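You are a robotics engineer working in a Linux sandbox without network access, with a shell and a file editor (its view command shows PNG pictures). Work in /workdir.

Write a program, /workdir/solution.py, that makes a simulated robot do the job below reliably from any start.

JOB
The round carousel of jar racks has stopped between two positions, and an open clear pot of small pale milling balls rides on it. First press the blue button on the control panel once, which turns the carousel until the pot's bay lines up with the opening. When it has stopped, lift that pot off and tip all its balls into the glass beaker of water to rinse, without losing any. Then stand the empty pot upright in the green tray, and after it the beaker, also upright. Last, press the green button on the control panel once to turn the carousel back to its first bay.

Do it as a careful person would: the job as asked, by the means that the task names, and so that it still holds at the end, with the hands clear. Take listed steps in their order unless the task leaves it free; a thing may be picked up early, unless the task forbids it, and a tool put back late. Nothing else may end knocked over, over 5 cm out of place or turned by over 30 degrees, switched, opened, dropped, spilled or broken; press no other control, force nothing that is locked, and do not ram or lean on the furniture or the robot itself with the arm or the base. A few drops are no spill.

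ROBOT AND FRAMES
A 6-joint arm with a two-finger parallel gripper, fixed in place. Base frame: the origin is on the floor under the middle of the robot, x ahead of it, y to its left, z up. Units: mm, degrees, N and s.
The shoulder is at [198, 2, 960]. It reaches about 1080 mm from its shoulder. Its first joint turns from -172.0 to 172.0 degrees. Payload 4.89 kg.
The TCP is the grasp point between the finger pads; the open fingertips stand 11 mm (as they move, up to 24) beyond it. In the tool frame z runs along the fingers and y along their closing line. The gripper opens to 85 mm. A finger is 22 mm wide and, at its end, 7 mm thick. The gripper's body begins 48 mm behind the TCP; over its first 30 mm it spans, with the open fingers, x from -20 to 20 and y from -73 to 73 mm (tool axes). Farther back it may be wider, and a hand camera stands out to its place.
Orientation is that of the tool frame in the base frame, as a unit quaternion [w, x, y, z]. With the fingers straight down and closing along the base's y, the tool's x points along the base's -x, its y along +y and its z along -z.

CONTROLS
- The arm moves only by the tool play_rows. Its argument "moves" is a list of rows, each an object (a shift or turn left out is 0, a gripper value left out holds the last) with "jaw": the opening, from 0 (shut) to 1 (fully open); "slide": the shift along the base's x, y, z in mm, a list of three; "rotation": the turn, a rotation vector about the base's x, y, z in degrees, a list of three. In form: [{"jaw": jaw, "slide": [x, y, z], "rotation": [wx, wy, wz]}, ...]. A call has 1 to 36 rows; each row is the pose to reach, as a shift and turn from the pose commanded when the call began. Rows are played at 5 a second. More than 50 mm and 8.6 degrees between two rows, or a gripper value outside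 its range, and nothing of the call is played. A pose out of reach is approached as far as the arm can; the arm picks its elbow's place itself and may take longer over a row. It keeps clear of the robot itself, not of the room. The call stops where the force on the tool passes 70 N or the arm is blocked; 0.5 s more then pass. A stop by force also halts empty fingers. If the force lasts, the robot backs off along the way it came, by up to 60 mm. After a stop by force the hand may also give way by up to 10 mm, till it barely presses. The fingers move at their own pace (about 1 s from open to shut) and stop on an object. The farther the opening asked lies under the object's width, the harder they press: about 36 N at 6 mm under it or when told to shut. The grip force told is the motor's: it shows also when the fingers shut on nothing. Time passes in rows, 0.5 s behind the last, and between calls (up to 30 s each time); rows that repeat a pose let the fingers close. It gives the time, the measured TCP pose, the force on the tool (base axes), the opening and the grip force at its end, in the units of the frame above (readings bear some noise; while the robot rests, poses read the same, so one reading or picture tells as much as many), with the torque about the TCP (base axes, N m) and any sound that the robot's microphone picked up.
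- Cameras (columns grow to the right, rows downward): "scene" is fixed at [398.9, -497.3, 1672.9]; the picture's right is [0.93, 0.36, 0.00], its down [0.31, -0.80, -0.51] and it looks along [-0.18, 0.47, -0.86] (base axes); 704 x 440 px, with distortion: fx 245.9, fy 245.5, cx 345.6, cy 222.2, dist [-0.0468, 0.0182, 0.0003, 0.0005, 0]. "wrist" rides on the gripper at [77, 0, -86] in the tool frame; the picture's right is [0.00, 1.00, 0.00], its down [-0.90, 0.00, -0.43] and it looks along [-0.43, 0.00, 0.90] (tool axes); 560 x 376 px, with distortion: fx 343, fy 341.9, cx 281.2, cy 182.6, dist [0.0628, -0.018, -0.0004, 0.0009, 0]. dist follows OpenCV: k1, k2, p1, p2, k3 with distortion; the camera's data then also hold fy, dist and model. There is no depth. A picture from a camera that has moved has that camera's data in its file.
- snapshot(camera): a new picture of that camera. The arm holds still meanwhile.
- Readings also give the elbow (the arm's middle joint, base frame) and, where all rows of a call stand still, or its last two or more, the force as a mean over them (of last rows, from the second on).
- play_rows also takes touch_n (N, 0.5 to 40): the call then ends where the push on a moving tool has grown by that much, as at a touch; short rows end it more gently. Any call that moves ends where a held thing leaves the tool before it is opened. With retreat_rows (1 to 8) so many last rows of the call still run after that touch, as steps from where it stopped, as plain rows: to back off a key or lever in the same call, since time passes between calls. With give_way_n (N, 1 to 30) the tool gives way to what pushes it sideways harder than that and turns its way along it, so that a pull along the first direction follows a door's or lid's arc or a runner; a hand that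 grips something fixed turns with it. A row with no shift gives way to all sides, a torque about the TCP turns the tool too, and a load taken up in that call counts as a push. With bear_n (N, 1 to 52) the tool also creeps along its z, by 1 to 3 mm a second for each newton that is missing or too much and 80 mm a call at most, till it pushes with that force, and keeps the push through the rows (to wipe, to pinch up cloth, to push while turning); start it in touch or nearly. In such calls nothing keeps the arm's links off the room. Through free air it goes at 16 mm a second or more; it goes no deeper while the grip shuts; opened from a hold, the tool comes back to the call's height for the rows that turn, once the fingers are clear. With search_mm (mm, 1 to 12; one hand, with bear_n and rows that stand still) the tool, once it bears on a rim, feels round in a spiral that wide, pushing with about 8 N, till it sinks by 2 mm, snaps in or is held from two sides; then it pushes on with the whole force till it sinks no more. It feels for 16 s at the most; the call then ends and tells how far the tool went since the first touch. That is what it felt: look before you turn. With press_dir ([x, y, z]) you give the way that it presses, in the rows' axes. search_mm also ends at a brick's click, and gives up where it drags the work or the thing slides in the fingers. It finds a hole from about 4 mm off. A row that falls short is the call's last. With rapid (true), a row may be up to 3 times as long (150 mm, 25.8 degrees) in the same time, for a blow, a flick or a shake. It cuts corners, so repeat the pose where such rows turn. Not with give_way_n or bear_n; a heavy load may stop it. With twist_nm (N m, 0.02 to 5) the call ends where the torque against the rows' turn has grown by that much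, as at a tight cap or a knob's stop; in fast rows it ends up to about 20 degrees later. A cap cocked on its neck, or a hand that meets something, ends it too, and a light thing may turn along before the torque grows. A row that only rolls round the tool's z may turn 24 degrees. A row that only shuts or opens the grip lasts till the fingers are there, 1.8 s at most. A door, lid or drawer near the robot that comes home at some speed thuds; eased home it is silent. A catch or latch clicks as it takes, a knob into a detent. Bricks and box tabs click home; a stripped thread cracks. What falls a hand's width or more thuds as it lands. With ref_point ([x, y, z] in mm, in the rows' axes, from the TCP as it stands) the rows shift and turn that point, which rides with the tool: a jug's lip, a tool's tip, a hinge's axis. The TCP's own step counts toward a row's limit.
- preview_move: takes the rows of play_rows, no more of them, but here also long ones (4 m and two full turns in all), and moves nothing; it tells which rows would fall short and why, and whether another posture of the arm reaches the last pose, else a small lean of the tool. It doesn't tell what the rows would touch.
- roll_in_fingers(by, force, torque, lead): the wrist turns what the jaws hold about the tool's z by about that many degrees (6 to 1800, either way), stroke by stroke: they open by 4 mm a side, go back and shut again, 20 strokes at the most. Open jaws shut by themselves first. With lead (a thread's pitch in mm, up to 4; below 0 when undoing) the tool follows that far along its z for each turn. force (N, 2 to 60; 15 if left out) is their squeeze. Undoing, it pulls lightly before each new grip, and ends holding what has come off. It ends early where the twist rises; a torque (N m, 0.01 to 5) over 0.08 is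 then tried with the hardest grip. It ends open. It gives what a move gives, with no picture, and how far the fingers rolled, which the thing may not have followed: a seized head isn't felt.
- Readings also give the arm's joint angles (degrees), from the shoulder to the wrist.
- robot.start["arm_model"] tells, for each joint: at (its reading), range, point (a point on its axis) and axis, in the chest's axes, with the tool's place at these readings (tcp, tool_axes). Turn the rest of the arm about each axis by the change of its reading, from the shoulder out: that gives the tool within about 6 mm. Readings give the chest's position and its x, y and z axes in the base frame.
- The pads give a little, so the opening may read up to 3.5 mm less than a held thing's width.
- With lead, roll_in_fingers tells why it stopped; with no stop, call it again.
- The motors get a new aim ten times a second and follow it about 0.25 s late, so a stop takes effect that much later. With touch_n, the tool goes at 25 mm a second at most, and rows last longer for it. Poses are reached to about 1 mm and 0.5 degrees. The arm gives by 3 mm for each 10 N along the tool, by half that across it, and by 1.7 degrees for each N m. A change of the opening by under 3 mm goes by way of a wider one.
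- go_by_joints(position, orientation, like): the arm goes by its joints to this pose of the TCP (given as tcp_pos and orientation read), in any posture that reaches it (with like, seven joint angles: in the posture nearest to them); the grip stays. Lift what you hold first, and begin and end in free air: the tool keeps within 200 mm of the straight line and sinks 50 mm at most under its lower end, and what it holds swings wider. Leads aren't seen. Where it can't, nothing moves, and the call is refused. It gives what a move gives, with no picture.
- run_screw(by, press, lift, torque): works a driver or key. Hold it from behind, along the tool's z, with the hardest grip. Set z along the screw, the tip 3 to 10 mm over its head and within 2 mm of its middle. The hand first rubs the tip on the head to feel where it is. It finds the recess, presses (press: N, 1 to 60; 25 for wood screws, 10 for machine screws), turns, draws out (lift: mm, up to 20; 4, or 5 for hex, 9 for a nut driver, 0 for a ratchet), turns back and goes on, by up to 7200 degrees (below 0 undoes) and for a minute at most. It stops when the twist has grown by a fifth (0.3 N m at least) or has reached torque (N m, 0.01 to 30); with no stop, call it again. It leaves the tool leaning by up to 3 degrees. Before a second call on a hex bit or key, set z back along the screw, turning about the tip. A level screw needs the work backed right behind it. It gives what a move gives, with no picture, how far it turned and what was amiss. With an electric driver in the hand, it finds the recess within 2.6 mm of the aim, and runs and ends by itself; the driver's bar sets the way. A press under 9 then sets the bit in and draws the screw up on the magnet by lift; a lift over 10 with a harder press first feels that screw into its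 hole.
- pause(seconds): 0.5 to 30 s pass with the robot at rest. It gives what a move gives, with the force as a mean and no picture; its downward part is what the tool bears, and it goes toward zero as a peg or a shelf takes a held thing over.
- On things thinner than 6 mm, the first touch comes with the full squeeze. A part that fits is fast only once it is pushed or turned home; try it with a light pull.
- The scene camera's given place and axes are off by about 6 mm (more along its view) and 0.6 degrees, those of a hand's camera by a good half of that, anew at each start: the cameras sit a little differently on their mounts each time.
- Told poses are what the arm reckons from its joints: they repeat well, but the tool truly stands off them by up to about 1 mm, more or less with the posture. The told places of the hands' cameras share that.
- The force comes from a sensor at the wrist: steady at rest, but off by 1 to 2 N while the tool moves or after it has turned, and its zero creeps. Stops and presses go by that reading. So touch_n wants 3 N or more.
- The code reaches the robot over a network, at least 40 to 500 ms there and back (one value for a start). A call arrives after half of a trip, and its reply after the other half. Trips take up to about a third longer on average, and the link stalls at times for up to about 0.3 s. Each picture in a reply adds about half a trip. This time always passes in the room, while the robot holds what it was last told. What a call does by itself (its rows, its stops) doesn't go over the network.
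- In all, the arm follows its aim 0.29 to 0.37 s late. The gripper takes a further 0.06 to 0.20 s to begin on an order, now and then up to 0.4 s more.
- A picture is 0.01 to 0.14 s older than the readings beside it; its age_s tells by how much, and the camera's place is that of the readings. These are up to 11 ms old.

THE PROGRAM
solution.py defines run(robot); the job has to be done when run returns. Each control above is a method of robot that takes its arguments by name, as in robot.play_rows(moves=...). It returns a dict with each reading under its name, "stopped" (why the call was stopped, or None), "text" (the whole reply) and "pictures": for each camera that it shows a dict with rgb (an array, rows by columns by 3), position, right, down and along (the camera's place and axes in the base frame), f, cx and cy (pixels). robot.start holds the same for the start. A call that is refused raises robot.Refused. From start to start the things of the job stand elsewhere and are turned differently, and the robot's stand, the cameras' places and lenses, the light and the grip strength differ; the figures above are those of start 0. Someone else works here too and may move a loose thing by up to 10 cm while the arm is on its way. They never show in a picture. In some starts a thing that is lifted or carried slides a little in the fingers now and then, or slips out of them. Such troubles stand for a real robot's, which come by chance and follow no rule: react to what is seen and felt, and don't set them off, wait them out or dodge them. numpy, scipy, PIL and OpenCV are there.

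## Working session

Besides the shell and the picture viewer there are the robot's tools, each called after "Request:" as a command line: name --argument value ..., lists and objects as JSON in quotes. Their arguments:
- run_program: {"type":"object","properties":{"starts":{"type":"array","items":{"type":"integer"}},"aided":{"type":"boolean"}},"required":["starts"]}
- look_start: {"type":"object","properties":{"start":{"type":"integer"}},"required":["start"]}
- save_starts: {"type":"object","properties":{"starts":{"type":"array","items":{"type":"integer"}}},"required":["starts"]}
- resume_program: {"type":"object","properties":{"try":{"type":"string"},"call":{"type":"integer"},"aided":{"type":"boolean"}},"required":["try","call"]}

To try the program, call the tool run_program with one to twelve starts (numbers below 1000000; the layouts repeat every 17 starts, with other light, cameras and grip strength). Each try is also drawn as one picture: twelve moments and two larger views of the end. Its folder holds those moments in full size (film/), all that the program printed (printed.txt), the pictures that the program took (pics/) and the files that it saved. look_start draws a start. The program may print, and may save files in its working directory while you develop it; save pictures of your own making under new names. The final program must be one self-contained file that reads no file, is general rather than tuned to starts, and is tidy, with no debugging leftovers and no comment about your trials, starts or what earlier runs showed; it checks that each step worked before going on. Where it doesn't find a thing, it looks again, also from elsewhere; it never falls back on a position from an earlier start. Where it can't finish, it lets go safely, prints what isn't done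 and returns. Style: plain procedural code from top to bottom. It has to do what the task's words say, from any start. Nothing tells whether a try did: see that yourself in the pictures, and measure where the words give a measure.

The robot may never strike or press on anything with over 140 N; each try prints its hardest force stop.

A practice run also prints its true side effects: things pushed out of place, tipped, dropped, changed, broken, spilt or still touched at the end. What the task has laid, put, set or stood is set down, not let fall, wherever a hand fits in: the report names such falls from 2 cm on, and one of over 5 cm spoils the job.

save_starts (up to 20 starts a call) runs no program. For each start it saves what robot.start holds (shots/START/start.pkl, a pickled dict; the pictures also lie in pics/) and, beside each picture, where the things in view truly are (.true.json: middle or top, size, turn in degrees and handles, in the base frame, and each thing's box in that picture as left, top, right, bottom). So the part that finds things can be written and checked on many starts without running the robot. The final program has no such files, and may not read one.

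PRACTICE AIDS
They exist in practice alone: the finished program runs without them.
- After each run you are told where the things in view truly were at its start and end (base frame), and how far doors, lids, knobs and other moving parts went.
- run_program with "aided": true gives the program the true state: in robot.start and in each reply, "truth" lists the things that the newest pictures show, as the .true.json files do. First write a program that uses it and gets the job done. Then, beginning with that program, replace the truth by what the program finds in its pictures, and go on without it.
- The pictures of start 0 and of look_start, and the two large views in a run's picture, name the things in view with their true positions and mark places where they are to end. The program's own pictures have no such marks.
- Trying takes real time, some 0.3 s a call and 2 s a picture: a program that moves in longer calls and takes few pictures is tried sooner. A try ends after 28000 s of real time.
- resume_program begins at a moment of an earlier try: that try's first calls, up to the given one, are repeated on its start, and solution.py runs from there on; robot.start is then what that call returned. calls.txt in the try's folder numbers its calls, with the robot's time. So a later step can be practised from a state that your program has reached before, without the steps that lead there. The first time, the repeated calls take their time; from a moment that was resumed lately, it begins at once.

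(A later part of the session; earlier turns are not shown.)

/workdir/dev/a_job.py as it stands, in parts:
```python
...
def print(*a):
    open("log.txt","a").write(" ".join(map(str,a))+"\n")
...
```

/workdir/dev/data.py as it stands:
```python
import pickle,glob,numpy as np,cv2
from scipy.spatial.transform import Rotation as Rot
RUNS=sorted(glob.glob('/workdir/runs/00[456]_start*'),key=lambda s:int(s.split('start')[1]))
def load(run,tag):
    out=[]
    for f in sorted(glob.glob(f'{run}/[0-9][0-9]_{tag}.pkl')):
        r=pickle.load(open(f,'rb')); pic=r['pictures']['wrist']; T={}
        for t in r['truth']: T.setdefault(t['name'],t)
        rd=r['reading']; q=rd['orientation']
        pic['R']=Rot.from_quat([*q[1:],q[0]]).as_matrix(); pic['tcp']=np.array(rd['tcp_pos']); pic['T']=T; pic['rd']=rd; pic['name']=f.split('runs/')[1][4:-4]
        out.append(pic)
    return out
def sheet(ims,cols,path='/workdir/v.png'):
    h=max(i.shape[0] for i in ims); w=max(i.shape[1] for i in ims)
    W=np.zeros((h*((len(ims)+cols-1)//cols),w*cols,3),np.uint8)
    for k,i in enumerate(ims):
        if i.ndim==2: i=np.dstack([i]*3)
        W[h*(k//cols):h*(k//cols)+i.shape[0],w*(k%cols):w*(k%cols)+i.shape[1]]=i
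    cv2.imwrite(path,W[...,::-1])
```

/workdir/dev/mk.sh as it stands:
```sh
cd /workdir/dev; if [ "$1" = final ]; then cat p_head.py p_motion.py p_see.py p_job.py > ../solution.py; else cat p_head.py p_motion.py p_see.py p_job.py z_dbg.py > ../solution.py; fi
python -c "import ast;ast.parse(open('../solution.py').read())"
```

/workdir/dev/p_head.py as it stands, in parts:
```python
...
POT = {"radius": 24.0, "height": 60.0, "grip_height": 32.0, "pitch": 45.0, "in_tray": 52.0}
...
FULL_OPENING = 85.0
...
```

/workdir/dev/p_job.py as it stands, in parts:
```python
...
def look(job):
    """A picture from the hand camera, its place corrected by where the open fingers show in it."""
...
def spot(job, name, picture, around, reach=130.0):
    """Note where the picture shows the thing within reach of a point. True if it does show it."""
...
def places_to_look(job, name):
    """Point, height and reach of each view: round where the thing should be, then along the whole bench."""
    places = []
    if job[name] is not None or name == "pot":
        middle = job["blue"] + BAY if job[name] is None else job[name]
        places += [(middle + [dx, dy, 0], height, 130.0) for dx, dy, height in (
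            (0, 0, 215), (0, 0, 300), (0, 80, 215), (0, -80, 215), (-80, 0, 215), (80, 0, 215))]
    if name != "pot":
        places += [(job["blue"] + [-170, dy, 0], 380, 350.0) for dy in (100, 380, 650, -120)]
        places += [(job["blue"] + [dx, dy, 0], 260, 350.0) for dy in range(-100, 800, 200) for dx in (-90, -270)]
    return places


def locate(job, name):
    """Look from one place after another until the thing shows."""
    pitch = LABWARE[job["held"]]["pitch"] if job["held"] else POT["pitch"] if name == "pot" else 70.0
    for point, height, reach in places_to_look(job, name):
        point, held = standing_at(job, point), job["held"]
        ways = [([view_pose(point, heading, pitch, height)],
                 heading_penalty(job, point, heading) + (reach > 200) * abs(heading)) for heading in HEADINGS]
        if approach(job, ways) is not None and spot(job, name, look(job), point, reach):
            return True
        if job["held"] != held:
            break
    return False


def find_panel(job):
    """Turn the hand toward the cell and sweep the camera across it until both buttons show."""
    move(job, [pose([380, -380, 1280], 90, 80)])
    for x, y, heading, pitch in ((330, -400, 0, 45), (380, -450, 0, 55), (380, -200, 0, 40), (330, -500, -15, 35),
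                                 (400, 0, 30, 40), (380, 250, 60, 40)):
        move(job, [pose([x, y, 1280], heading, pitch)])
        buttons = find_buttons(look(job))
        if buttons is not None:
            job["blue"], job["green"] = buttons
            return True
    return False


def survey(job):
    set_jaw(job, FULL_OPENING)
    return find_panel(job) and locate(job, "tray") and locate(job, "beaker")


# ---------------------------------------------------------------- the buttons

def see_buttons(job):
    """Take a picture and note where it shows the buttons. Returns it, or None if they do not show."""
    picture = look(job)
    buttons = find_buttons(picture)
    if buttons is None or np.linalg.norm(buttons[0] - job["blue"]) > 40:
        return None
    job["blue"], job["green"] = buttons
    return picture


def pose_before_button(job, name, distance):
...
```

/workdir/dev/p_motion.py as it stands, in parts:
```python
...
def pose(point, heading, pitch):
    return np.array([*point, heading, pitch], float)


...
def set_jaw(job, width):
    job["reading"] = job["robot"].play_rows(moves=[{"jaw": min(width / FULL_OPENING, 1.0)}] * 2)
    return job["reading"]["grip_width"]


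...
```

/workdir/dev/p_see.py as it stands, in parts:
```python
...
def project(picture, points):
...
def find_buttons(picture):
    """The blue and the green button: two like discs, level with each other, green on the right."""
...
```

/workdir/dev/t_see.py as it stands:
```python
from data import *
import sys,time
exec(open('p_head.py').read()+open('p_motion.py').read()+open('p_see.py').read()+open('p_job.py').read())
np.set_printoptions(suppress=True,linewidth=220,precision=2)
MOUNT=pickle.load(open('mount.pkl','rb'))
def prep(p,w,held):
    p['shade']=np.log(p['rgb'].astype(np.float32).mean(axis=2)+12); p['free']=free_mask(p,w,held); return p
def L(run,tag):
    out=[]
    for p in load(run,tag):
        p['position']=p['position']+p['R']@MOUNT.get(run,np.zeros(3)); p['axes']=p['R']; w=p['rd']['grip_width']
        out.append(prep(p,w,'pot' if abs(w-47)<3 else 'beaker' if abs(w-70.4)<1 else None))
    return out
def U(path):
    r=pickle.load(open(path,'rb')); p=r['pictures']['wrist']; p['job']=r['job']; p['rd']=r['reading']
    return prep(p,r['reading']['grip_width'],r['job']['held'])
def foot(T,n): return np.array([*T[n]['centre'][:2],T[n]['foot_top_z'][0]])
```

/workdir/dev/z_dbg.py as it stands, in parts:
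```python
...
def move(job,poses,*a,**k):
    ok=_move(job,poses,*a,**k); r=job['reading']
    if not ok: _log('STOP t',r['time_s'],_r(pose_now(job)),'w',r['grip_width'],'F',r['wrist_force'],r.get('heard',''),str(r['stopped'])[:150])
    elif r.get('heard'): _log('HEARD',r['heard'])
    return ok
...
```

View /workdir/v.png

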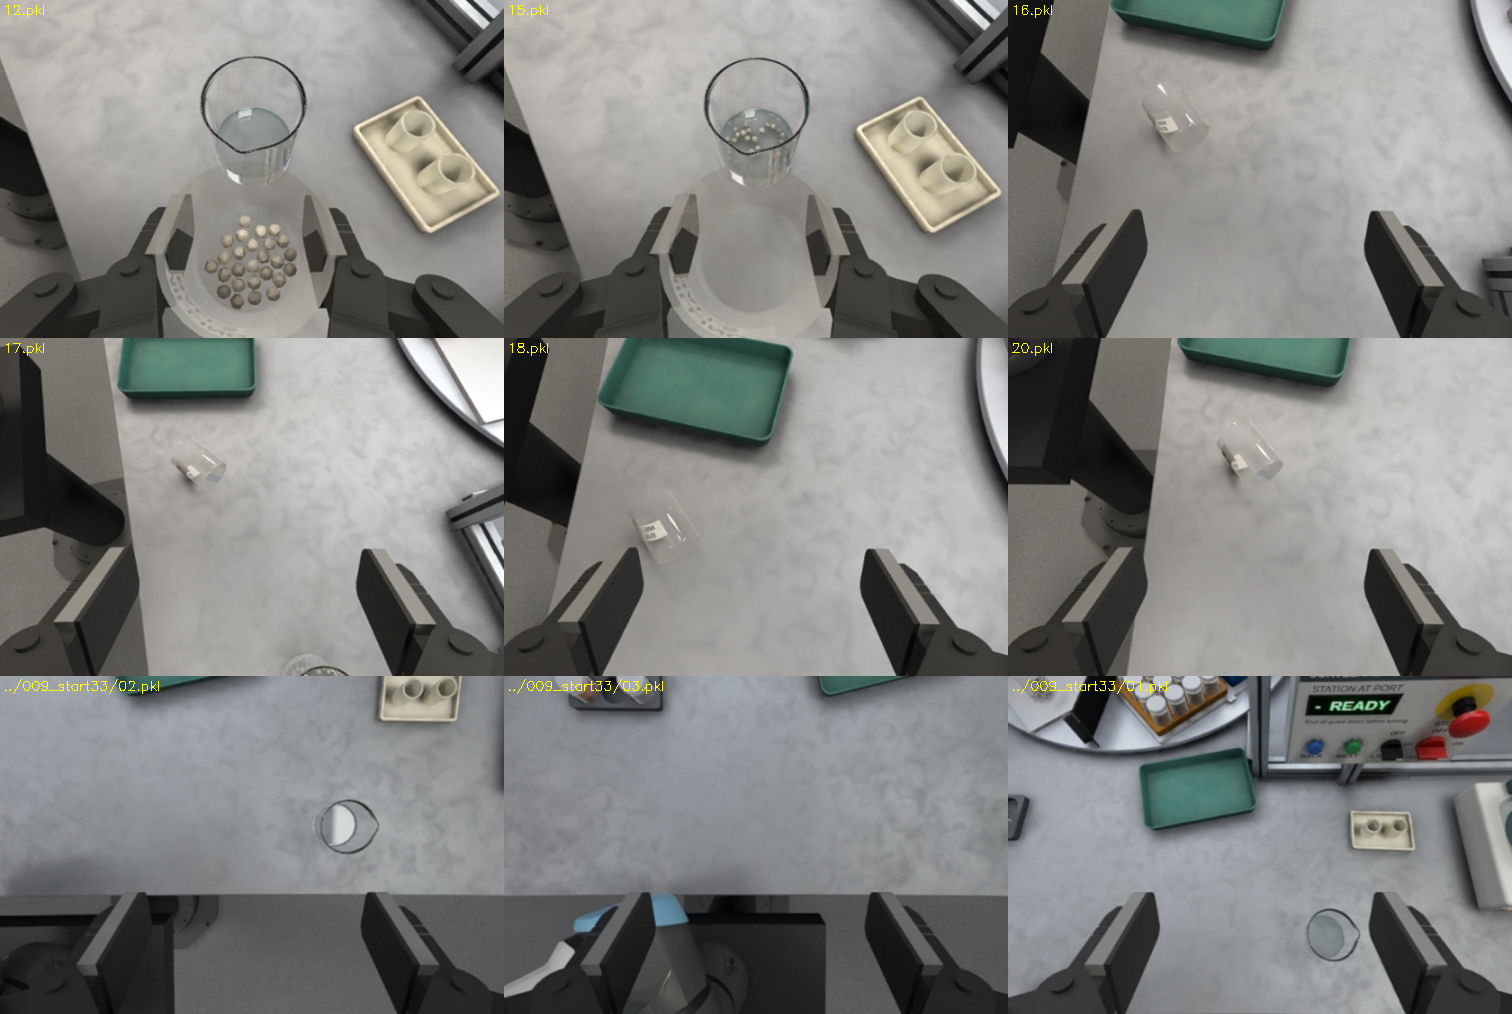

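```bash
cd /workdir/dev; cat > t9.py <<'E'
from t_see import *
ims=[];ims2=[]
for f,c in [(f'../runs/009_start31/{n}.pkl',[443,-235,874]) for n in (16,17,18,19,20)]+[(f'../runs/008_start22/{n}.pkl',[469,-197,880]) for n in (22,)]:
    p=U(f); u,v=project(p,np.array(c,float))
    crop=cv2.getRectSubPix(p['rgb'],(120,120),(float(u),float(v)))
    ims.append(cv2.resize(crop,None,fx=2.2,fy=2.2,interpolation=cv2.INTER_CUBIC))
    s=cv2.getRectSubPix(p['shade'],(120,120),(float(u),float(v)))
    hp=cv2.GaussianBlur(s,(0,0),0.7)-cv2.GaussianBlur(s,(0,0),3)
    ims2.append(cv2.resize(np.uint8(np.clip(128+hp*2500,0,255)),None,fx=2.2,fy=2.2,interpolation=cv2.INTER_CUBIC))
sheet(ims+ims2,6)
E
python t9.py; python - <<'E'
import pickle
r=pickle.load(open('/workdir/runs/005_start1/17_tilt75.pkl','rb'))
print([t for t in r['truth'] if t['name']=='ball pot'])
E
```

```text
[{'name': 'ball pot', 'centre': [473.0, -620.0, 978.0], 'size': [48.0, 48.0, 60.0], 'yaw': -61.0, 'tilt': 75, 'foot_top_z': [938.0, 1019.0]}]
```

View /workdir/v.png

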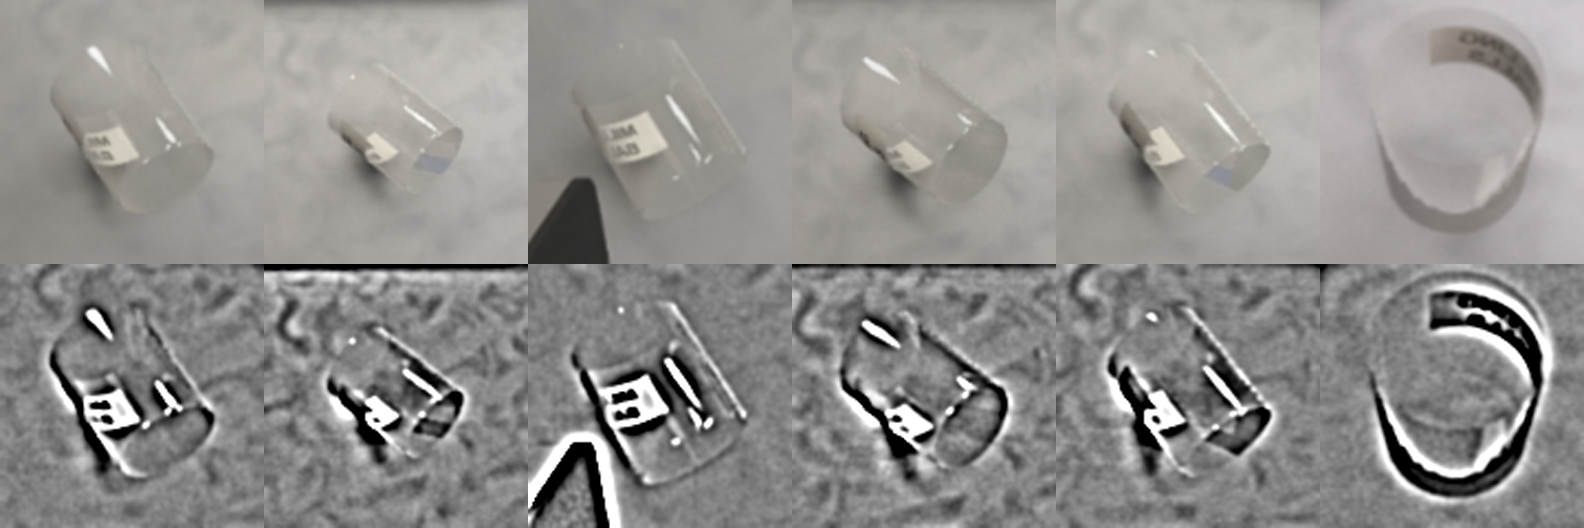

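```bash
cd /workdir/dev; python - <<'E'
s=open('p_job.py').read()
a=s.index('def find_panel'); b=s.index('# ---------------------------------------------------------------- the buttons')
s=s[:a]+'''def survey(job):
    """Turn the hand toward the cell, sweep the camera until both buttons show, and find the tray and the beaker."""
    set_jaw(job, FULL_OPENING)
    move(job, [pose([380, -380, 1280], 90, 80)])
    for x, y, heading, pitch in ((330, -400, 0, 45), (380, -450, 0, 55), (380, -200, 0, 40), (330, -500, -15, 35),
                                 (400, 0, 30, 40), (380, 250, 60, 40)):
        move(job, [pose([x, y, 1280], heading, pitch)])
        picture = look(job)
        buttons = find_buttons(picture)
        if buttons is not None:
            job["blue"], job["green"] = buttons
            middle = job["blue"] + [-170, 150, 0]
            return all(spot(job, name, picture, middle, 400.0) or locate(job, name) for name in ("tray", "beaker"))
    return False


'''+s[b:]
s=s.replace('''(job["blue"] + [-170, dy, 0], 380, 350.0) for dy in (100, 380, 650, -120)]''','''(job["blue"] + [-120, dy, 0], 400, 350.0) for dy in (380, 100, 650, -100)]''')
s=s.replace('''for dx in (-90, -270)]''','''for dx in (-40, -250)]''')
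s=s.replace('''else POT["pitch"] if name == "pot" else 70.0''','''else POT["pitch"] if name == "pot" else 60.0''')
open('p_job.py','w').write(s)
E
sed -i 's/find_panel/survey/g' z_dbg.py; sh mk.sh
```

```text
(no output)
```

Request:
run_program --starts '[34,35,36,37,38,39,40,41,42,43,44,45]'

```text
start 34: the program ran to its end; ended at 134 s after 75 calls; force stops 0; side effects: none; picture: runs/010_start34/film.png
truly, at the start (base frame, mm): back button middle [652.0, -475.0, 1018.0], slid to -0.0 (shut 0.0, open 4.0); ball pot middle [860.0, 67.0, 913.0], turned 49.0 degrees; lab beaker middle [492.0, -366.0, 897.0], turned -101.0 degrees; jar tray top [425.0, -145.0, 854.0], turned -35.0 degrees; next button middle [652.0, -530.0, 1018.0], slid to -0.0 (shut 0.0, open 4.0); jar tray middle [425.0, -145.0, 864.0], turned -35.0 degrees; cell light switch middle [647.0, -585.0, 1016.0], turned to 90.0 degrees (shut 0.0, open 90.0); emergency stop button middle [630.0, -640.0, 1093.0], slid to 0.0 (shut 0.0, open 8.0)
truly, at the end (base frame, mm): back button middle [652.0, -475.0, 1018.0], slid to -0.0 (shut 0.0, open 4.0); ball pot middle [383.0, -118.0, 884.0], turned -141.0 degrees; lab beaker middle [463.0, -169.0, 901.0], turned -132.0 degrees; jar tray top [425.0, -145.0, 854.0], turned -35.0 degrees; next button middle [652.0, -530.0, 1018.0], slid to -0.0 (shut 0.0, open 4.0); cell light switch middle [647.0, -585.0, 1016.0], turned to 90.0 degrees (shut 0.0, open 90.0); emergency stop button middle [630.0, -640.0, 1093.0], slid to 0.0 (shut 0.0, open 8.0); cell power switch middle [648.0, -640.0, 1016.0], turned to 90.0 degrees (shut 0.0, open 90.0); crucible middle [583.0, -595.0, 872.0], turned -90.0 degrees; crucible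 middle [583.0, -640.0, 872.0], turned -53.0 degrees; firing tray middle [585.0, -620.0, 857.0], turned -92.0 degrees; mixer hood middle [550.0, -845.0, 977.0], turned to -0.0 degrees (shut 0.0, open 80.0); mixer cup middle [550.0, -845.0, 940.0], turned to -0.0 degrees (shut 0.0, open 360.0); jar tray middle [425.0, -145.0, 864.0], turned -35.0 degrees; jar mixer middle [545.0, -845.0, 900.0], turned -90.0 degrees
truly, parts that move: back button slides from 0 (shut) to 4 (open) mm: -0 at the start, -0 to 3.2 on the way, -0 at the end; next button slides from 0 (shut) to 4 (open) mm: -0 at the start, -0 to 3.1 on the way, -0 at the end; cell light switch turns from 0 (shut) to 90 (open) degrees: 90 at the start, 90 to 90 on the way, 90 at the end; emergency stop button slides from 0 (shut) to 8 (open) mm: 0 at the start, 0 to 0 on the way, 0 at the end; cell power switch turns from 0 (shut) to 90 (open) degrees: 90 at the start, 90 to 90 on the way, 90 at the end; mixer hood turns from 0 (shut) to 80 (open) degrees: -0 at the start, -0 to -0 on the way, -0 at the end; mixer cup turns from 0 (shut) to 360 (open) degrees: -0 at the start, -0 to -0 on the way, -0 at the end
Done.

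start 35: the program ran to its end; ended at 106 s after 66 calls; force stops 0; side effects: ball pot tipped; something was spilt; picture: runs/010_start35/film.png
truly, at the start (base frame, mm): back button middle [652.0, -575.0, 1018.0], slid to -0.0 (shut 0.0, open 4.0); ball pot middle [860.0, -66.0, 913.0], turned 172.0 degrees; lab beaker middle [504.0, -590.0, 897.0], turned 129.0 degrees; jar tray top [448.0, -381.0, 854.0], turned 123.0 degrees; next button middle [652.0, -630.0, 1018.0], slid to -0.0 (shut 0.0, open 4.0); jar tray middle [448.0, -381.0, 864.0], turned 123.0 degrees
truly, at the end (base frame, mm): back button middle [652.0, -575.0, 1018.0], slid to -0.0 (shut 0.0, open 4.0); ball pot middle [712.0, -340.0, 874.0], turned -77.0 degrees; lab beaker middle [504.0, -590.0, 897.0], turned 129.0 degrees; jar tray top [448.0, -381.0, 854.0], turned 123.0 degrees; next button middle [652.0, -630.0, 1018.0], slid to -0.0 (shut 0.0, open 4.0); jar tray middle [448.0, -381.0, 864.0], turned 123.0 degrees; jar lid middle [822.0, -178.0, 934.0], turned 95.0 degrees; sample jar middle [822.0, -178.0, 911.0], turned 95.0 degrees; jar lid middle [822.0, -138.0, 934.0], turned -148.0 degrees; jar lid middle [861.0, -178.0, 934.0], turned 134.0 degrees; sample jar middle [822.0, -138.0, 911.0], turned -148.0 degrees; cell light switch middle [647.0, -685.0, 1016.0], turned to 90.0 degrees (shut 0.0, open 90.0); sample jar middle [861.0, -178.0, 911.0], turned 134.0 degrees; jar lid middle [822.0, -98.0, 934.0], turned 81.0 degrees; jar lid middle [861.0, -138.0, 934.0], turned -22.0 degrees; sample jar middle [822.0, -98.0, 911.0], turned 81.0 degrees
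truly, parts that move: back button slides from 0 (shut) to 4 (open) mm: -0 at the start, -0 to 3.2 on the way, -0 at the end; next button slides from 0 (shut) to 4 (open) mm: -0 at the start, -0 to -0 on the way, -0 at the end; cell light switch turns from 0 (shut) to 90 (open) degrees: 90 at the start, 90 to 90 on the way, 90 at the end; emergency stop button slides from 0 (shut) to 8 (open) mm: 0 at the start, 0 to 0 on the way, 0 at the end; cell power switch turns from 0 (shut) to 90 (open) degrees: 90 at the start, 90 to 90 on the way, 90 at the end; mixer hood turns from 0 (shut) to 80 (open) degrees: -0 at the start, -0 to -0 on the way, -0 at the end; mixer cup turns from 0 (shut) to 360 (open) degrees: -0 at the start, -0 to -0 on the way, -0 at the end; mixer start button slides from 0 (shut) to 4 (open) mm: -0 at the start, -0 to -0 on the way, -0 at the end
Not done: tipping the balls into the beaker; standing the pot in the tray; standing the beaker in the tray; turning the carousel back with the green button.

start 36: the program ran to its end; ended at 131 s after 75 calls; force stops 0; side effects: none; picture: runs/010_start36/film.png
truly, at the start (base frame, mm): back button middle [652.0, -525.0, 1018.0], slid to -0.0 (shut 0.0, open 4.0); ball pot middle [848.0, -3.0, 913.0], turned 166.0 degrees; lab beaker middle [398.0, -388.0, 897.0], turned -157.0 degrees; jar tray top [404.0, -99.0, 854.0], turned -67.0 degrees; next button middle [652.0, -580.0, 1018.0], slid to -0.0 (shut 0.0, open 4.0)
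truly, at the end (base frame, mm): back button middle [652.0, -525.0, 1018.0], slid to -0.0 (shut 0.0, open 4.0); ball pot middle [425.0, -149.0, 884.0], turned -23.0 degrees; lab beaker middle [385.0, -54.0, 901.0], turned -147.0 degrees; jar tray top [404.0, -99.0, 854.0], turned -67.0 degrees; next button middle [652.0, -580.0, 1018.0], slid to -0.0 (shut 0.0, open 4.0); cell light switch middle [647.0, -635.0, 1016.0], turned to 90.0 degrees (shut 0.0, open 90.0); emergency stop button middle [630.0, -690.0, 1093.0], slid to 0.0 (shut 0.0, open 8.0); cell power switch middle [648.0, -690.0, 1016.0], turned to 90.0 degrees (shut 0.0, open 90.0); crucible middle [583.0, -645.0, 872.0], turned -90.0 degrees; crucible middle [583.0, -690.0, 872.0], turned -53.0 degrees; firing tray middle [585.0, -670.0, 857.0], turned -92.0 degrees; mixer hood middle [550.0, -895.0, 977.0], turned to -0.0 degrees (shut 0.0, open 80.0); mixer cup middle [550.0, -895.0, 940.0], turned to -0.0 degrees (shut 0.0, open 360.0); jar mixer middle [545.0, -895.0, 900.0], turned -90.0 degrees
truly, parts that move: back button slides from 0 (shut) to 4 (open) mm: -0 at the start, -0 to 3.1 on the way, -0 at the end; next button slides from 0 (shut) to 4 (open) mm: -0 at the start, -0 to 3.2 on the way, -0 at the end; emergency stop button slides from 0 (shut) to 8 (open) mm: 0 at the start, 0 to 0 on the way, 0 at the end; cell light switch turns from 0 (shut) to 90 (open) degrees: 90 at the start, 90 to 90 on the way, 90 at the end; cell power switch turns from 0 (shut) to 90 (open) degrees: 90 at the start, 90 to 90 on the way, 90 at the end; mixer hood turns from 0 (shut) to 80 (open) degrees: -0 at the start, -0 to -0 on the way, -0 at the end; mixer cup turns from 0 (shut) to 360 (open) degrees: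 -0 at the start, -0 to -0 on the way, -0 at the end
Done.

start 37: the program ran to its end; ended at 139 s after 76 calls; force stops 0; side effects: none; picture: runs/010_start37/film.png
truly, at the start (base frame, mm): back button middle [602.0, -575.0, 1018.0], slid to -0.0 (shut 0.0, open 4.0); ball pot middle [811.0, -51.0, 913.0], turned -50.0 degrees; lab beaker middle [319.0, -468.0, 897.0], turned -33.0 degrees; jar tray top [552.0, -321.0, 854.0], turned 73.0 degrees; next button middle [602.0, -630.0, 1018.0], slid to -0.0 (shut 0.0, open 4.0); jar lid middle [541.0, -25.0, 901.0], turned -50.0 degrees; jar lid middle [541.0, 55.0, 901.0], turned -90.0 degrees; sample jar middle [541.0, -25.0, 878.0], turned -50.0 degrees; slurry jar middle [541.0, 55.0, 878.0], turned -90.0 degrees; ethanol pump middle [595.0, 250.0, 1046.0], slid to -0.0 (shut 0.0, open 20.0)
truly, at the end (base frame, mm): back button middle [602.0, -575.0, 1018.0], slid to -0.0 (shut 0.0, open 4.0); ball pot middle [538.0, -373.0, 884.0], turned 75.0 degrees; lab beaker middle [565.0, -276.0, 901.0], turned -18.0 degrees; jar tray top [552.0, -321.0, 854.0], turned 73.0 degrees; next button middle [602.0, -630.0, 1018.0], slid to -0.0 (shut 0.0, open 4.0); cell light switch middle [597.0, -685.0, 1016.0], turned to 90.0 degrees (shut 0.0, open 90.0); emergency stop button middle [580.0, -740.0, 1093.0], slid to 0.0 (shut 0.0, open 8.0); cell power switch middle [598.0, -740.0, 1016.0], turned to 90.0 degrees (shut 0.0, open 90.0); crucible middle [533.0, -695.0, 872.0], turned -90.0 degrees; crucible middle [533.0, -740.0, 872.0], turned -53.0 degrees; firing tray middle [535.0, -720.0, 857.0], turned -92.0 degrees; jar tray middle [552.0, -321.0, 864.0], turned 73.0 degrees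; mixer hood middle [500.0, -945.0, 977.0], turned to -0.0 degrees (shut 0.0, open 80.0); mixer cup middle [500.0, -945.0, 940.0], turned to -0.0 degrees (shut 0.0, open 360.0); jar mixer middle [495.0, -945.0, 900.0], turned -90.0 degrees; mixer start button middle [384.0, -953.0, 890.0], slid to -0.0 (shut 0.0, open 4.0)
truly, parts that move: back button slides from 0 (shut) to 4 (open) mm: -0 at the start, -0 to 3.2 on the way, -0 at the end; next button slides from 0 (shut) to 4 (open) mm: -0 at the start, -0 to 3.2 on the way, -0 at the end; ethanol pump slides from 0 (shut) to 20 (open) mm: -0 at the start, -0 to -0 on the way, -0 at the end; cell light switch turns from 0 (shut) to 90 (open) degrees: 90 at the start, 90 to 90 on the way, 90 at the end; emergency stop button slides from 0 (shut) to 8 (open) mm: 0 at the start, 0 to 0 on the way, 0 at the end; cell power switch turns from 0 (shut) to 90 (open) degrees: 90 at the start, 90 to 90 on the way, 90 at the end; mixer hood turns from 0 (shut) to 80 (open) degrees: -0 at the start, -0 to -0 on the way, -0 at the end; mixer cup turns from 0 (shut) to 360 (open) degrees: -0 at the start, -0 to -0 on the way, -0 at the end
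Done.

start 38: the program ran to its end; ended at 198 s after 93 calls; force stops 0; side effects: none; picture: runs/010_start38/film.png
truly, at the start (base frame, mm): back button middle [652.0, -525.0, 1018.0], slid to -0.0 (shut 0.0, open 4.0); ball pot middle [874.0, -12.0, 913.0], turned -58.0 degrees; lab beaker middle [434.0, -422.0, 897.0], turned 77.0 degrees; jar tray top [453.0, -161.0, 854.0], turned -140.0 degrees; next button middle [652.0, -580.0, 1018.0], slid to -0.0 (shut 0.0, open 4.0)
truly, at the end (base frame, mm): back button middle [652.0, -525.0, 1018.0], slid to -0.0 (shut 0.0, open 4.0); ball pot middle [865.0, -273.0, 913.0], turned -16.0 degrees; lab beaker middle [435.0, -410.0, 897.0], turned 79.0 degrees; jar tray top [453.0, -161.0, 854.0], turned -140.0 degrees; next button middle [652.0, -580.0, 1018.0], slid to -0.0 (shut 0.0, open 4.0); jar lid middle [822.0, -128.0, 934.0], turned 95.0 degrees; jar lid middle [861.0, -128.0, 934.0], turned 134.0 degrees; jar lid middle [900.0, -128.0, 934.0], turned -78.0 degrees; sample jar middle [861.0, -128.0, 911.0], turned 134.0 degrees; jar lid middle [822.0, -88.0, 934.0], turned -148.0 degrees; jar lid middle [938.0, -128.0, 934.0], turned 160.0 degrees; sample jar middle [900.0, -128.0, 911.0], turned -78.0 degrees; jar lid middle [861.0, -88.0, 934.0], turned -22.0 degrees; jar lid middle [899.0, -88.0, 934.0], turned 23.0 degrees; jar lid middle [1007.0, -362.0, 934.0], turned -174.0 degrees; sample jar middle [822.0, -88.0, 911.0], turned -148.0 degrees
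truly, parts that move: back button slides from 0 (shut) to 4 (open) mm: -0 at the start, -0 to 3.3 on the way, -0 at the end; next button slides from 0 (shut) to 4 (open) mm: -0 at the start, -0 to -0 on the way, -0 at the end; emergency stop button slides from 0 (shut) to 8 (open) mm: 0 at the start, 0 to 0 on the way, 0 at the end; cell light switch turns from 0 (shut) to 90 (open) degrees: 90 at the start, 90 to 90 on the way, 90 at the end; cell power switch turns from 0 (shut) to 90 (open) degrees: 90 at the start, 90 to 90 on the way, 90 at the end; mixer hood turns from 0 (shut) to 80 (open) degrees: -0 at the start, -0 to -0 on the way, -0 at the end; mixer cup turns from 0 (shut) to 360 (open) degrees: -0 at the start, -0 to -0 on the way, -0 at the end; mixer start button slides from 0 (shut) to 4 (open) mm: -0 at the start, -0 to -0 on the way, -0 at the end
Not done: standing the pot in the tray; standing the beaker in the tray; turning the carousel back with the green button.

start 39: the program ran to its end; ended at 142 s after 76 calls; force stops 0; side effects: none; picture: runs/010_start39/film.png
truly, at the start (base frame, mm): back button middle [652.0, -525.0, 1018.0], slid to -0.0 (shut 0.0, open 4.0); ball pot middle [861.0, -1.0, 913.0], turned -50.0 degrees; lab beaker middle [325.0, -388.0, 897.0], turned 87.0 degrees; jar tray top [457.0, 12.0, 854.0], turned 106.0 degrees; next button middle [652.0, -580.0, 1018.0], slid to -0.0 (shut 0.0, open 4.0); jar lid middle [591.0, 25.0, 901.0], turned -50.0 degrees
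truly, at the end (base frame, mm): back button middle [652.0, -525.0, 1018.0], slid to -0.0 (shut 0.0, open 4.0); ball pot middle [470.0, -39.0, 884.0], turned 105.0 degrees; lab beaker middle [446.0, 56.0, 901.0], turned -169.0 degrees; jar tray top [457.0, 12.0, 854.0], turned 106.0 degrees; next button middle [652.0, -580.0, 1018.0], slid to -0.0 (shut 0.0, open 4.0); cell light switch middle [647.0, -635.0, 1016.0], turned to 90.0 degrees (shut 0.0, open 90.0); emergency stop button middle [630.0, -690.0, 1093.0], slid to 0.0 (shut 0.0, open 8.0); cell power switch middle [648.0, -690.0, 1016.0], turned to 90.0 degrees (shut 0.0, open 90.0); crucible middle [583.0, -645.0, 872.0], turned -90.0 degrees; crucible middle [583.0, -690.0, 872.0], turned -53.0 degrees; firing tray middle [585.0, -670.0, 857.0], turned -92.0 degrees; mixer hood middle [550.0, -895.0, 977.0], turned to -0.0 degrees (shut 0.0, open 80.0); mixer cup middle [550.0, -895.0, 940.0], turned to -0.0 degrees (shut 0.0, open 360.0); jar mixer middle [545.0, -895.0, 900.0], turned -90.0 degrees; mixer start button middle [434.0, -903.0, 890.0], slid to -0.0 (shut 0.0, open 4.0)
truly, parts that move: back button slides from 0 (shut) to 4 (open) mm: -0 at the start, -0 to 3.2 on the way, -0 at the end; next button slides from 0 (shut) to 4 (open) mm: -0 at the start, -0 to 3.3 on the way, -0 at the end; emergency stop button slides from 0 (shut) to 8 (open) mm: 0 at the start, 0 to 0 on the way, 0 at the end; cell light switch turns from 0 (shut) to 90 (open) degrees: 90 at the start, 90 to 90 on the way, 90 at the end; cell power switch turns from 0 (shut) to 90 (open) degrees: 90 at the start, 90 to 90 on the way, 90 at the end; mixer hood turns from 0 (shut) to 80 (open) degrees: -0 at the start,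 -0 to -0 on the way, -0 at the end; mixer cup turns from 0 (shut) to 360 (open) degrees: -0 at the start, -0 to -0 on the way, -0 at the end; mixer start button slides from 0 (shut) to 4 (open) mm: -0 at the start, -0 to -0 on the way, -0 at the end
Done.

start 40: the program ran to its end; ended at 147 s after 75 calls; force stops 0; side effects: none; picture: runs/010_start40/film.png
truly, at the start (base frame, mm): back button middle [702.0, -525.0, 1018.0], slid to -0.0 (shut 0.0, open 4.0); ball pot middle [906.0, -7.0, 913.0], turned -79.0 degrees; lab beaker middle [518.0, -424.0, 897.0], turned 66.0 degrees; jar tray top [678.0, -184.0, 854.0], turned 170.0 degrees; next button middle [702.0, -580.0, 1018.0], slid to -0.0 (shut 0.0, open 4.0)
truly, at the end (base frame, mm): back button middle [702.0, -525.0, 1018.0], slid to -0.0 (shut 0.0, open 4.0); ball pot middle [629.0, -176.0, 884.0], turned -29.0 degrees; lab beaker middle [724.0, -193.0, 901.0], turned 142.0 degrees; jar tray top [678.0, -184.0, 854.0], turned 170.0 degrees; next button middle [702.0, -580.0, 1018.0], slid to -0.0 (shut 0.0, open 4.0); cell light switch middle [697.0, -635.0, 1016.0], turned to 90.0 degrees (shut 0.0, open 90.0); emergency stop button middle [680.0, -690.0, 1093.0], slid to 0.0 (shut 0.0, open 8.0); cell power switch middle [698.0, -690.0, 1016.0], turned to 90.0 degrees (shut 0.0, open 90.0); crucible middle [633.0, -645.0, 872.0], turned -90.0 degrees; crucible middle [633.0, -690.0, 872.0], turned -53.0 degrees; firing tray middle [635.0, -670.0, 857.0], turned -92.0 degrees; mixer hood middle [600.0, -895.0, 977.0], turned to -0.0 degrees (shut 0.0, open 80.0); mixer cup middle [600.0, -895.0, 940.0], turned to -0.0 degrees (shut 0.0, open 360.0); jar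 mixer middle [595.0, -895.0, 900.0], turned -90.0 degrees; jar tray middle [678.0, -184.0, 864.0], turned 170.0 degrees
truly, parts that move: back button slides from 0 (shut) to 4 (open) mm: -0 at the start, -0 to 3.1 on the way, -0 at the end; next button slides from 0 (shut) to 4 (open) mm: -0 at the start, -0 to 3.1 on the way, -0 at the end; cell light switch turns from 0 (shut) to 90 (open) degrees: 90 at the start, 90 to 90 on the way, 90 at the end; emergency stop button slides from 0 (shut) to 8 (open) mm: 0 at the start, 0 to 0 on the way, 0 at the end; cell power switch turns from 0 (shut) to 90 (open) degrees: 90 at the start, 90 to 90 on the way, 90 at the end; mixer hood turns from 0 (shut) to 80 (open) degrees: -0 at the start, -0 to -0 on the way, -0 at the end; mixer cup turns from 0 (shut) to 360 (open) degrees: -0 at the start, -0 to -0 on the way, -0 at the end
Done.

start 41: the program ran to its end; ended at 149 s after 78 calls; force stops 0; side effects: none; picture: runs/010_start41/film.png
truly, at the start (base frame, mm): back button middle [652.0, -575.0, 1018.0], slid to -0.0 (shut 0.0, open 4.0); ball pot middle [856.0, -63.0, 913.0], turned 60.0 degrees; lab beaker middle [369.0, -210.0, 897.0], turned 90.0 degrees; jar tray top [527.0, -193.0, 854.0], turned -77.0 degrees; next button middle [652.0, -630.0, 1018.0], slid to -0.0 (shut 0.0, open 4.0)
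truly, at the end (base frame, mm): back button middle [652.0, -575.0, 1018.0], slid to -0.0 (shut 0.0, open 4.0); ball pot middle [537.0, -241.0, 884.0], turned -146.0 degrees; lab beaker middle [521.0, -145.0, 901.0], turned -164.0 degrees; jar tray top [527.0, -193.0, 854.0], turned -77.0 degrees; next button middle [652.0, -630.0, 1018.0], slid to -0.0 (shut 0.0, open 4.0); cell light switch middle [647.0, -685.0, 1016.0], turned to 90.0 degrees (shut 0.0, open 90.0); emergency stop button middle [630.0, -740.0, 1093.0], slid to 0.0 (shut 0.0, open 8.0); cell power switch middle [648.0, -740.0, 1016.0], turned to 90.0 degrees (shut 0.0, open 90.0); crucible middle [583.0, -695.0, 872.0], turned -90.0 degrees; crucible middle [583.0, -740.0, 872.0], turned -53.0 degrees; firing tray middle [585.0, -720.0, 857.0], turned -92.0 degrees; mixer hood middle [550.0, -945.0, 977.0], turned to -0.0 degrees (shut 0.0, open 80.0); mixer cup middle [550.0, -945.0, 940.0], turned to -0.0 degrees (shut 0.0, open 360.0); jar mixer middle [545.0, -945.0, 900.0], turned -90.0 degrees
truly, parts that move: back button slides from 0 (shut) to 4 (open) mm: -0 at the start, -0 to 3.1 on the way, -0 at the end; next button slides from 0 (shut) to 4 (open) mm: -0 at the start, -0 to 3.1 on the way, -0 at the end; cell light switch turns from 0 (shut) to 90 (open) degrees: 90 at the start, 90 to 90 on the way, 90 at the end; emergency stop button slides from 0 (shut) to 8 (open) mm: 0 at the start, 0 to 0 on the way, 0 at the end; cell power switch turns from 0 (shut) to 90 (open) degrees: 90 at the start, 90 to 90 on the way, 90 at the end; mixer hood turns from 0 (shut) to 80 (open) degrees: -0 at the start, -0 to -0 on the way, -0 at the end; mixer cup turns from 0 (shut) to 360 (open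) degrees: -0 at the start, -0 to -0 on the way, -0 at the end
Done.

start 42: the program ran to its end; ended at 142 s after 75 calls; force stops 0; side effects: none; picture: runs/010_start42/film.png
truly, at the start (base frame, mm): back button middle [602.0, -575.0, 1018.0], slid to -0.0 (shut 0.0, open 4.0); ball pot middle [825.0, -32.0, 913.0], turned -142.0 degrees; lab beaker middle [373.0, -518.0, 897.0], turned 157.0 degrees; jar tray top [356.0, -213.0, 854.0], turned -117.0 degrees; next button middle [602.0, -630.0, 1018.0], slid to -0.0 (shut 0.0, open 4.0); jar lid middle [541.0, -25.0, 901.0], turned -50.0 degrees; jar tray middle [356.0, -213.0, 864.0], turned -117.0 degrees; sample jar middle [541.0, -25.0, 878.0], turned -50.0 degrees
truly, at the end (base frame, mm): back button middle [602.0, -575.0, 1018.0], slid to -0.0 (shut 0.0, open 4.0); ball pot middle [332.0, -259.0, 884.0], turned -32.0 degrees; lab beaker middle [379.0, -172.0, 901.0], turned 162.0 degrees; jar tray top [356.0, -213.0, 854.0], turned -117.0 degrees; next button middle [602.0, -630.0, 1018.0], slid to -0.0 (shut 0.0, open 4.0); cell light switch middle [597.0, -685.0, 1016.0], turned to 90.0 degrees (shut 0.0, open 90.0); emergency stop button middle [580.0, -740.0, 1093.0], slid to 0.0 (shut 0.0, open 8.0); cell power switch middle [598.0, -740.0, 1016.0], turned to 90.0 degrees (shut 0.0, open 90.0); crucible middle [533.0, -695.0, 872.0], turned -90.0 degrees; crucible middle [533.0, -740.0, 872.0], turned -53.0 degrees; firing tray middle [535.0, -720.0, 857.0], turned -92.0 degrees; mixer hood middle [500.0, -945.0, 977.0], turned to -0.0 degrees (shut 0.0, open 80.0); mixer cup middle [500.0, -945.0, 940.0], turned to -0.0 degrees (shut 0.0, open 360.0);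 jar mixer middle [495.0, -945.0, 900.0], turned -90.0 degrees; mixer start button middle [384.0, -953.0, 890.0], slid to -0.0 (shut 0.0, open 4.0); jar tray middle [356.0, -213.0, 864.0], turned -117.0 degrees
truly, parts that move: back button slides from 0 (shut) to 4 (open) mm: -0 at the start, -0 to 3.2 on the way, -0 at the end; next button slides from 0 (shut) to 4 (open) mm: -0 at the start, -0 to 3.2 on the way, -0 at the end; cell light switch turns from 0 (shut) to 90 (open) degrees: 90 at the start, 90 to 90 on the way, 90 at the end; emergency stop button slides from 0 (shut) to 8 (open) mm: 0 at the start, 0 to 0 on the way, 0 at the end; cell power switch turns from 0 (shut) to 90 (open) degrees: 90 at the start, 90 to 90 on the way, 90 at the end; mixer hood turns from 0 (shut) to 80 (open) degrees: -0 at the start, -0 to -0 on the way, -0 at the end; mixer cup turns from 0 (shut) to 360 (open) degrees: -0 at the start, -0 to -0 on the way, -0 at the end; mixer start button slides from 0 (shut) to 4 (open) mm: -0 at the start, -0 to -0 on the way, -0 at the end
Done.

start 43: the program ran to its end; ended at 149 s after 77 calls; force stops 0; side effects: none; picture: runs/010_start43/film.png
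truly, at the start (base frame, mm): back button middle [602.0, -575.0, 1018.0], slid to -0.0 (shut 0.0, open 4.0); ball pot middle [801.0, -64.0, 913.0], turned -2.0 degrees; lab beaker middle [350.0, -177.0, 897.0], turned 116.0 degrees; jar tray top [568.0, -180.0, 854.0], turned 29.0 degrees; next button middle [602.0, -630.0, 1018.0], slid to -0.0 (shut 0.0, open 4.0); jar lid middle [541.0, -25.0, 901.0], turned -50.0 degrees; jar lid middle [541.0, 55.0, 901.0], turned -90.0 degrees; sample jar middle [541.0, -25.0, 878.0], turned -50.0 degrees
truly, at the end (base frame, mm): back button middle [602.0, -575.0, 1018.0], slid to -0.0 (shut 0.0, open 4.0); ball pot middle [524.0, -205.0, 884.0], turned 78.0 degrees; lab beaker middle [610.0, -161.0, 901.0], turned 116.0 degrees; jar tray top [568.0, -180.0, 854.0], turned 29.0 degrees; next button middle [602.0, -630.0, 1018.0], slid to -0.0 (shut 0.0, open 4.0); cell light switch middle [597.0, -685.0, 1016.0], turned to 90.0 degrees (shut 0.0, open 90.0); emergency stop button middle [580.0, -740.0, 1093.0], slid to 0.0 (shut 0.0, open 8.0); cell power switch middle [598.0, -740.0, 1016.0], turned to 90.0 degrees (shut 0.0, open 90.0); crucible middle [533.0, -695.0, 872.0], turned -90.0 degrees; crucible middle [533.0, -740.0, 872.0], turned -53.0 degrees; firing tray middle [535.0, -720.0, 857.0], turned -92.0 degrees; jar mixer middle [495.0, -945.0, 900.0], turned -90.0 degrees
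truly, parts that move: back button slides from 0 (shut) to 4 (open) mm: -0 at the start, -0 to 3.2 on the way, -0 at the end; next button slides from 0 (shut) to 4 (open) mm: -0 at the start, -0 to 3.2 on the way, -0 at the end; cell light switch turns from 0 (shut) to 90 (open) degrees: 90 at the start, 90 to 90 on the way, 90 at the end; emergency stop button slides from 0 (shut) to 8 (open) mm: 0 at the start, 0 to 0 on the way, 0 at the end; cell power switch turns from 0 (shut) to 90 (open) degrees: 90 at the start, 90 to 90 on the way, 90 at the end
Done.

start 44: the program ran to its end; ended at 146 s after 75 calls; force stops 0; side effects: none; picture: runs/010_start44/film.png
truly, at the start (base frame, mm): back button middle [602.0, -525.0, 1018.0], slid to -0.0 (shut 0.0, open 4.0); ball pot middle [811.0, -1.0, 913.0], turned -50.0 degrees; lab beaker middle [358.0, -528.0, 897.0], turned 151.0 degrees; jar tray top [443.0, -223.0, 854.0], turned 60.0 degrees; next button middle [602.0, -580.0, 1018.0], slid to -0.0 (shut 0.0, open 4.0); jar lid middle [541.0, 25.0, 901.0], turned -50.0 degrees
truly, at the end (base frame, mm): back button middle [602.0, -525.0, 1018.0], slid to -0.0 (shut 0.0, open 4.0); ball pot middle [417.0, -270.0, 884.0], turned 60.0 degrees; lab beaker middle [467.0, -186.0, 901.0], turned 166.0 degrees; jar tray top [443.0, -223.0, 854.0], turned 60.0 degrees; next button middle [602.0, -580.0, 1018.0], slid to -0.0 (shut 0.0, open 4.0); cell light switch middle [597.0, -635.0, 1016.0], turned to 90.0 degrees (shut 0.0, open 90.0); emergency stop button middle [580.0, -690.0, 1093.0], slid to 0.0 (shut 0.0, open 8.0); cell power switch middle [598.0, -690.0, 1016.0], turned to 90.0 degrees (shut 0.0, open 90.0);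 crucible middle [533.0, -645.0, 872.0], turned -90.0 degrees; crucible middle [533.0, -690.0, 872.0], turned -53.0 degrees; firing tray middle [535.0, -670.0, 857.0], turned -92.0 degrees; jar tray middle [443.0, -223.0, 864.0], turned 60.0 degrees; jar mixer middle [495.0, -895.0, 900.0], turned -90.0 degrees
truly, parts that move: back button slides from 0 (shut) to 4 (open) mm: -0 at the start, -0 to 3.3 on the way, -0 at the end; next button slides from 0 (shut) to 4 (open) mm: -0 at the start, -0 to 3.4 on the way, -0 at the end; emergency stop button slides from 0 (shut) to 8 (open) mm: 0 at the start, 0 to 0 on the way, 0 at the end; cell light switch turns from 0 (shut) to 90 (open) degrees: 90 at the start, 90 to 90 on the way, 90 at the end; cell power switch turns from 0 (shut) to 90 (open) degrees: 90 at the start, 90 to 90 on the way, 90 at the end; mixer start button slides from 0 (shut) to 4 (open) mm: -0 at the start, -0 to -0 on the way, -0 at the end; mixer hood turns from 0 (shut) to 80 (open) degrees: -0 at the start, -0 to -0 on the way, -0 at the end; mixer time dial turns from 0 (shut) to 90 (open) degrees: 0 at the start, 0 to 0 on the way, 0 at the end
Done.

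start 45: the program ran to its end; ended at 141 s after 78 calls; force stops 0; side effects: none; picture: runs/010_start45/film.png
truly, at the start (base frame, mm): back button middle [652.0, -475.0, 1018.0], slid to -0.0 (shut 0.0, open 4.0); ball pot middle [848.0, 44.0, 913.0], turned -106.0 degrees; lab beaker middle [356.0, -503.0, 897.0], turned -85.0 degrees; jar tray top [399.0, -26.0, 854.0], turned 125.0 degrees; next button middle [652.0, -530.0, 1018.0], slid to -0.0 (shut 0.0, open 4.0)
truly, at the end (base frame, mm): back button middle [652.0, -475.0, 1018.0], slid to -0.0 (shut 0.0, open 4.0); ball pot middle [430.0, -71.0, 884.0], turned 70.0 degrees; lab beaker middle [372.0, 13.0, 901.0], turned 38.0 degrees; jar tray top [399.0, -26.0, 854.0], turned 125.0 degrees; next button middle [652.0, -530.0, 1018.0], slid to -0.0 (shut 0.0, open 4.0); cell light switch middle [647.0, -585.0, 1016.0], turned to 90.0 degrees (shut 0.0, open 90.0); emergency stop button middle [630.0, -640.0, 1093.0], slid to 0.0 (shut 0.0, open 8.0); cell power switch middle [648.0, -640.0, 1016.0], turned to 90.0 degrees (shut 0.0, open 90.0); crucible middle [583.0, -595.0, 872.0], turned -90.0 degrees; crucible middle [583.0, -640.0, 872.0], turned -53.0 degrees; firing tray middle [585.0, -620.0, 857.0], turned -92.0 degrees; mixer hood middle [550.0, -845.0, 977.0], turned to -0.0 degrees (shut 0.0, open 80.0); mixer cup middle [550.0, -845.0, 940.0], turned to -0.0 degrees (shut 0.0, open 360.0); jar mixer middle [545.0, -845.0, 900.0], turned -90.0 degrees
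truly, parts that move: back button slides from 0 (shut) to 4 (open) mm: -0 at the start, -0 to 3.2 on the way, -0 at the end; next button slides from 0 (shut) to 4 (open) mm: -0 at the start, -0 to 3.2 on the way, -0 at the end; emergency stop button slides from 0 (shut) to 8 (open) mm: 0 at the start, 0 to 0 on the way, 0 at the end; cell light switch turns from 0 (shut) to 90 (open) degrees: 90 at the start, 90 to 90 on the way, 90 at the end; cell power switch turns from 0 (shut) to 90 (open) degrees: 90 at the start, 90 to 90 on the way, 90 at the end; mixer hood turns from 0 (shut) to 80 (open) degrees: -0 at the start, -0 to -0 on the way, -0 at the end; mixer cup turns from 0 (shut) to 360 (open) degrees: -0 at the start, -0 to -0 on the way, -0 at the end; ethanol pump slides from 0 (shut) to 20 (open) mm: -0 at the start, -0 to -0 on the way, -0 at the end
Done.
```

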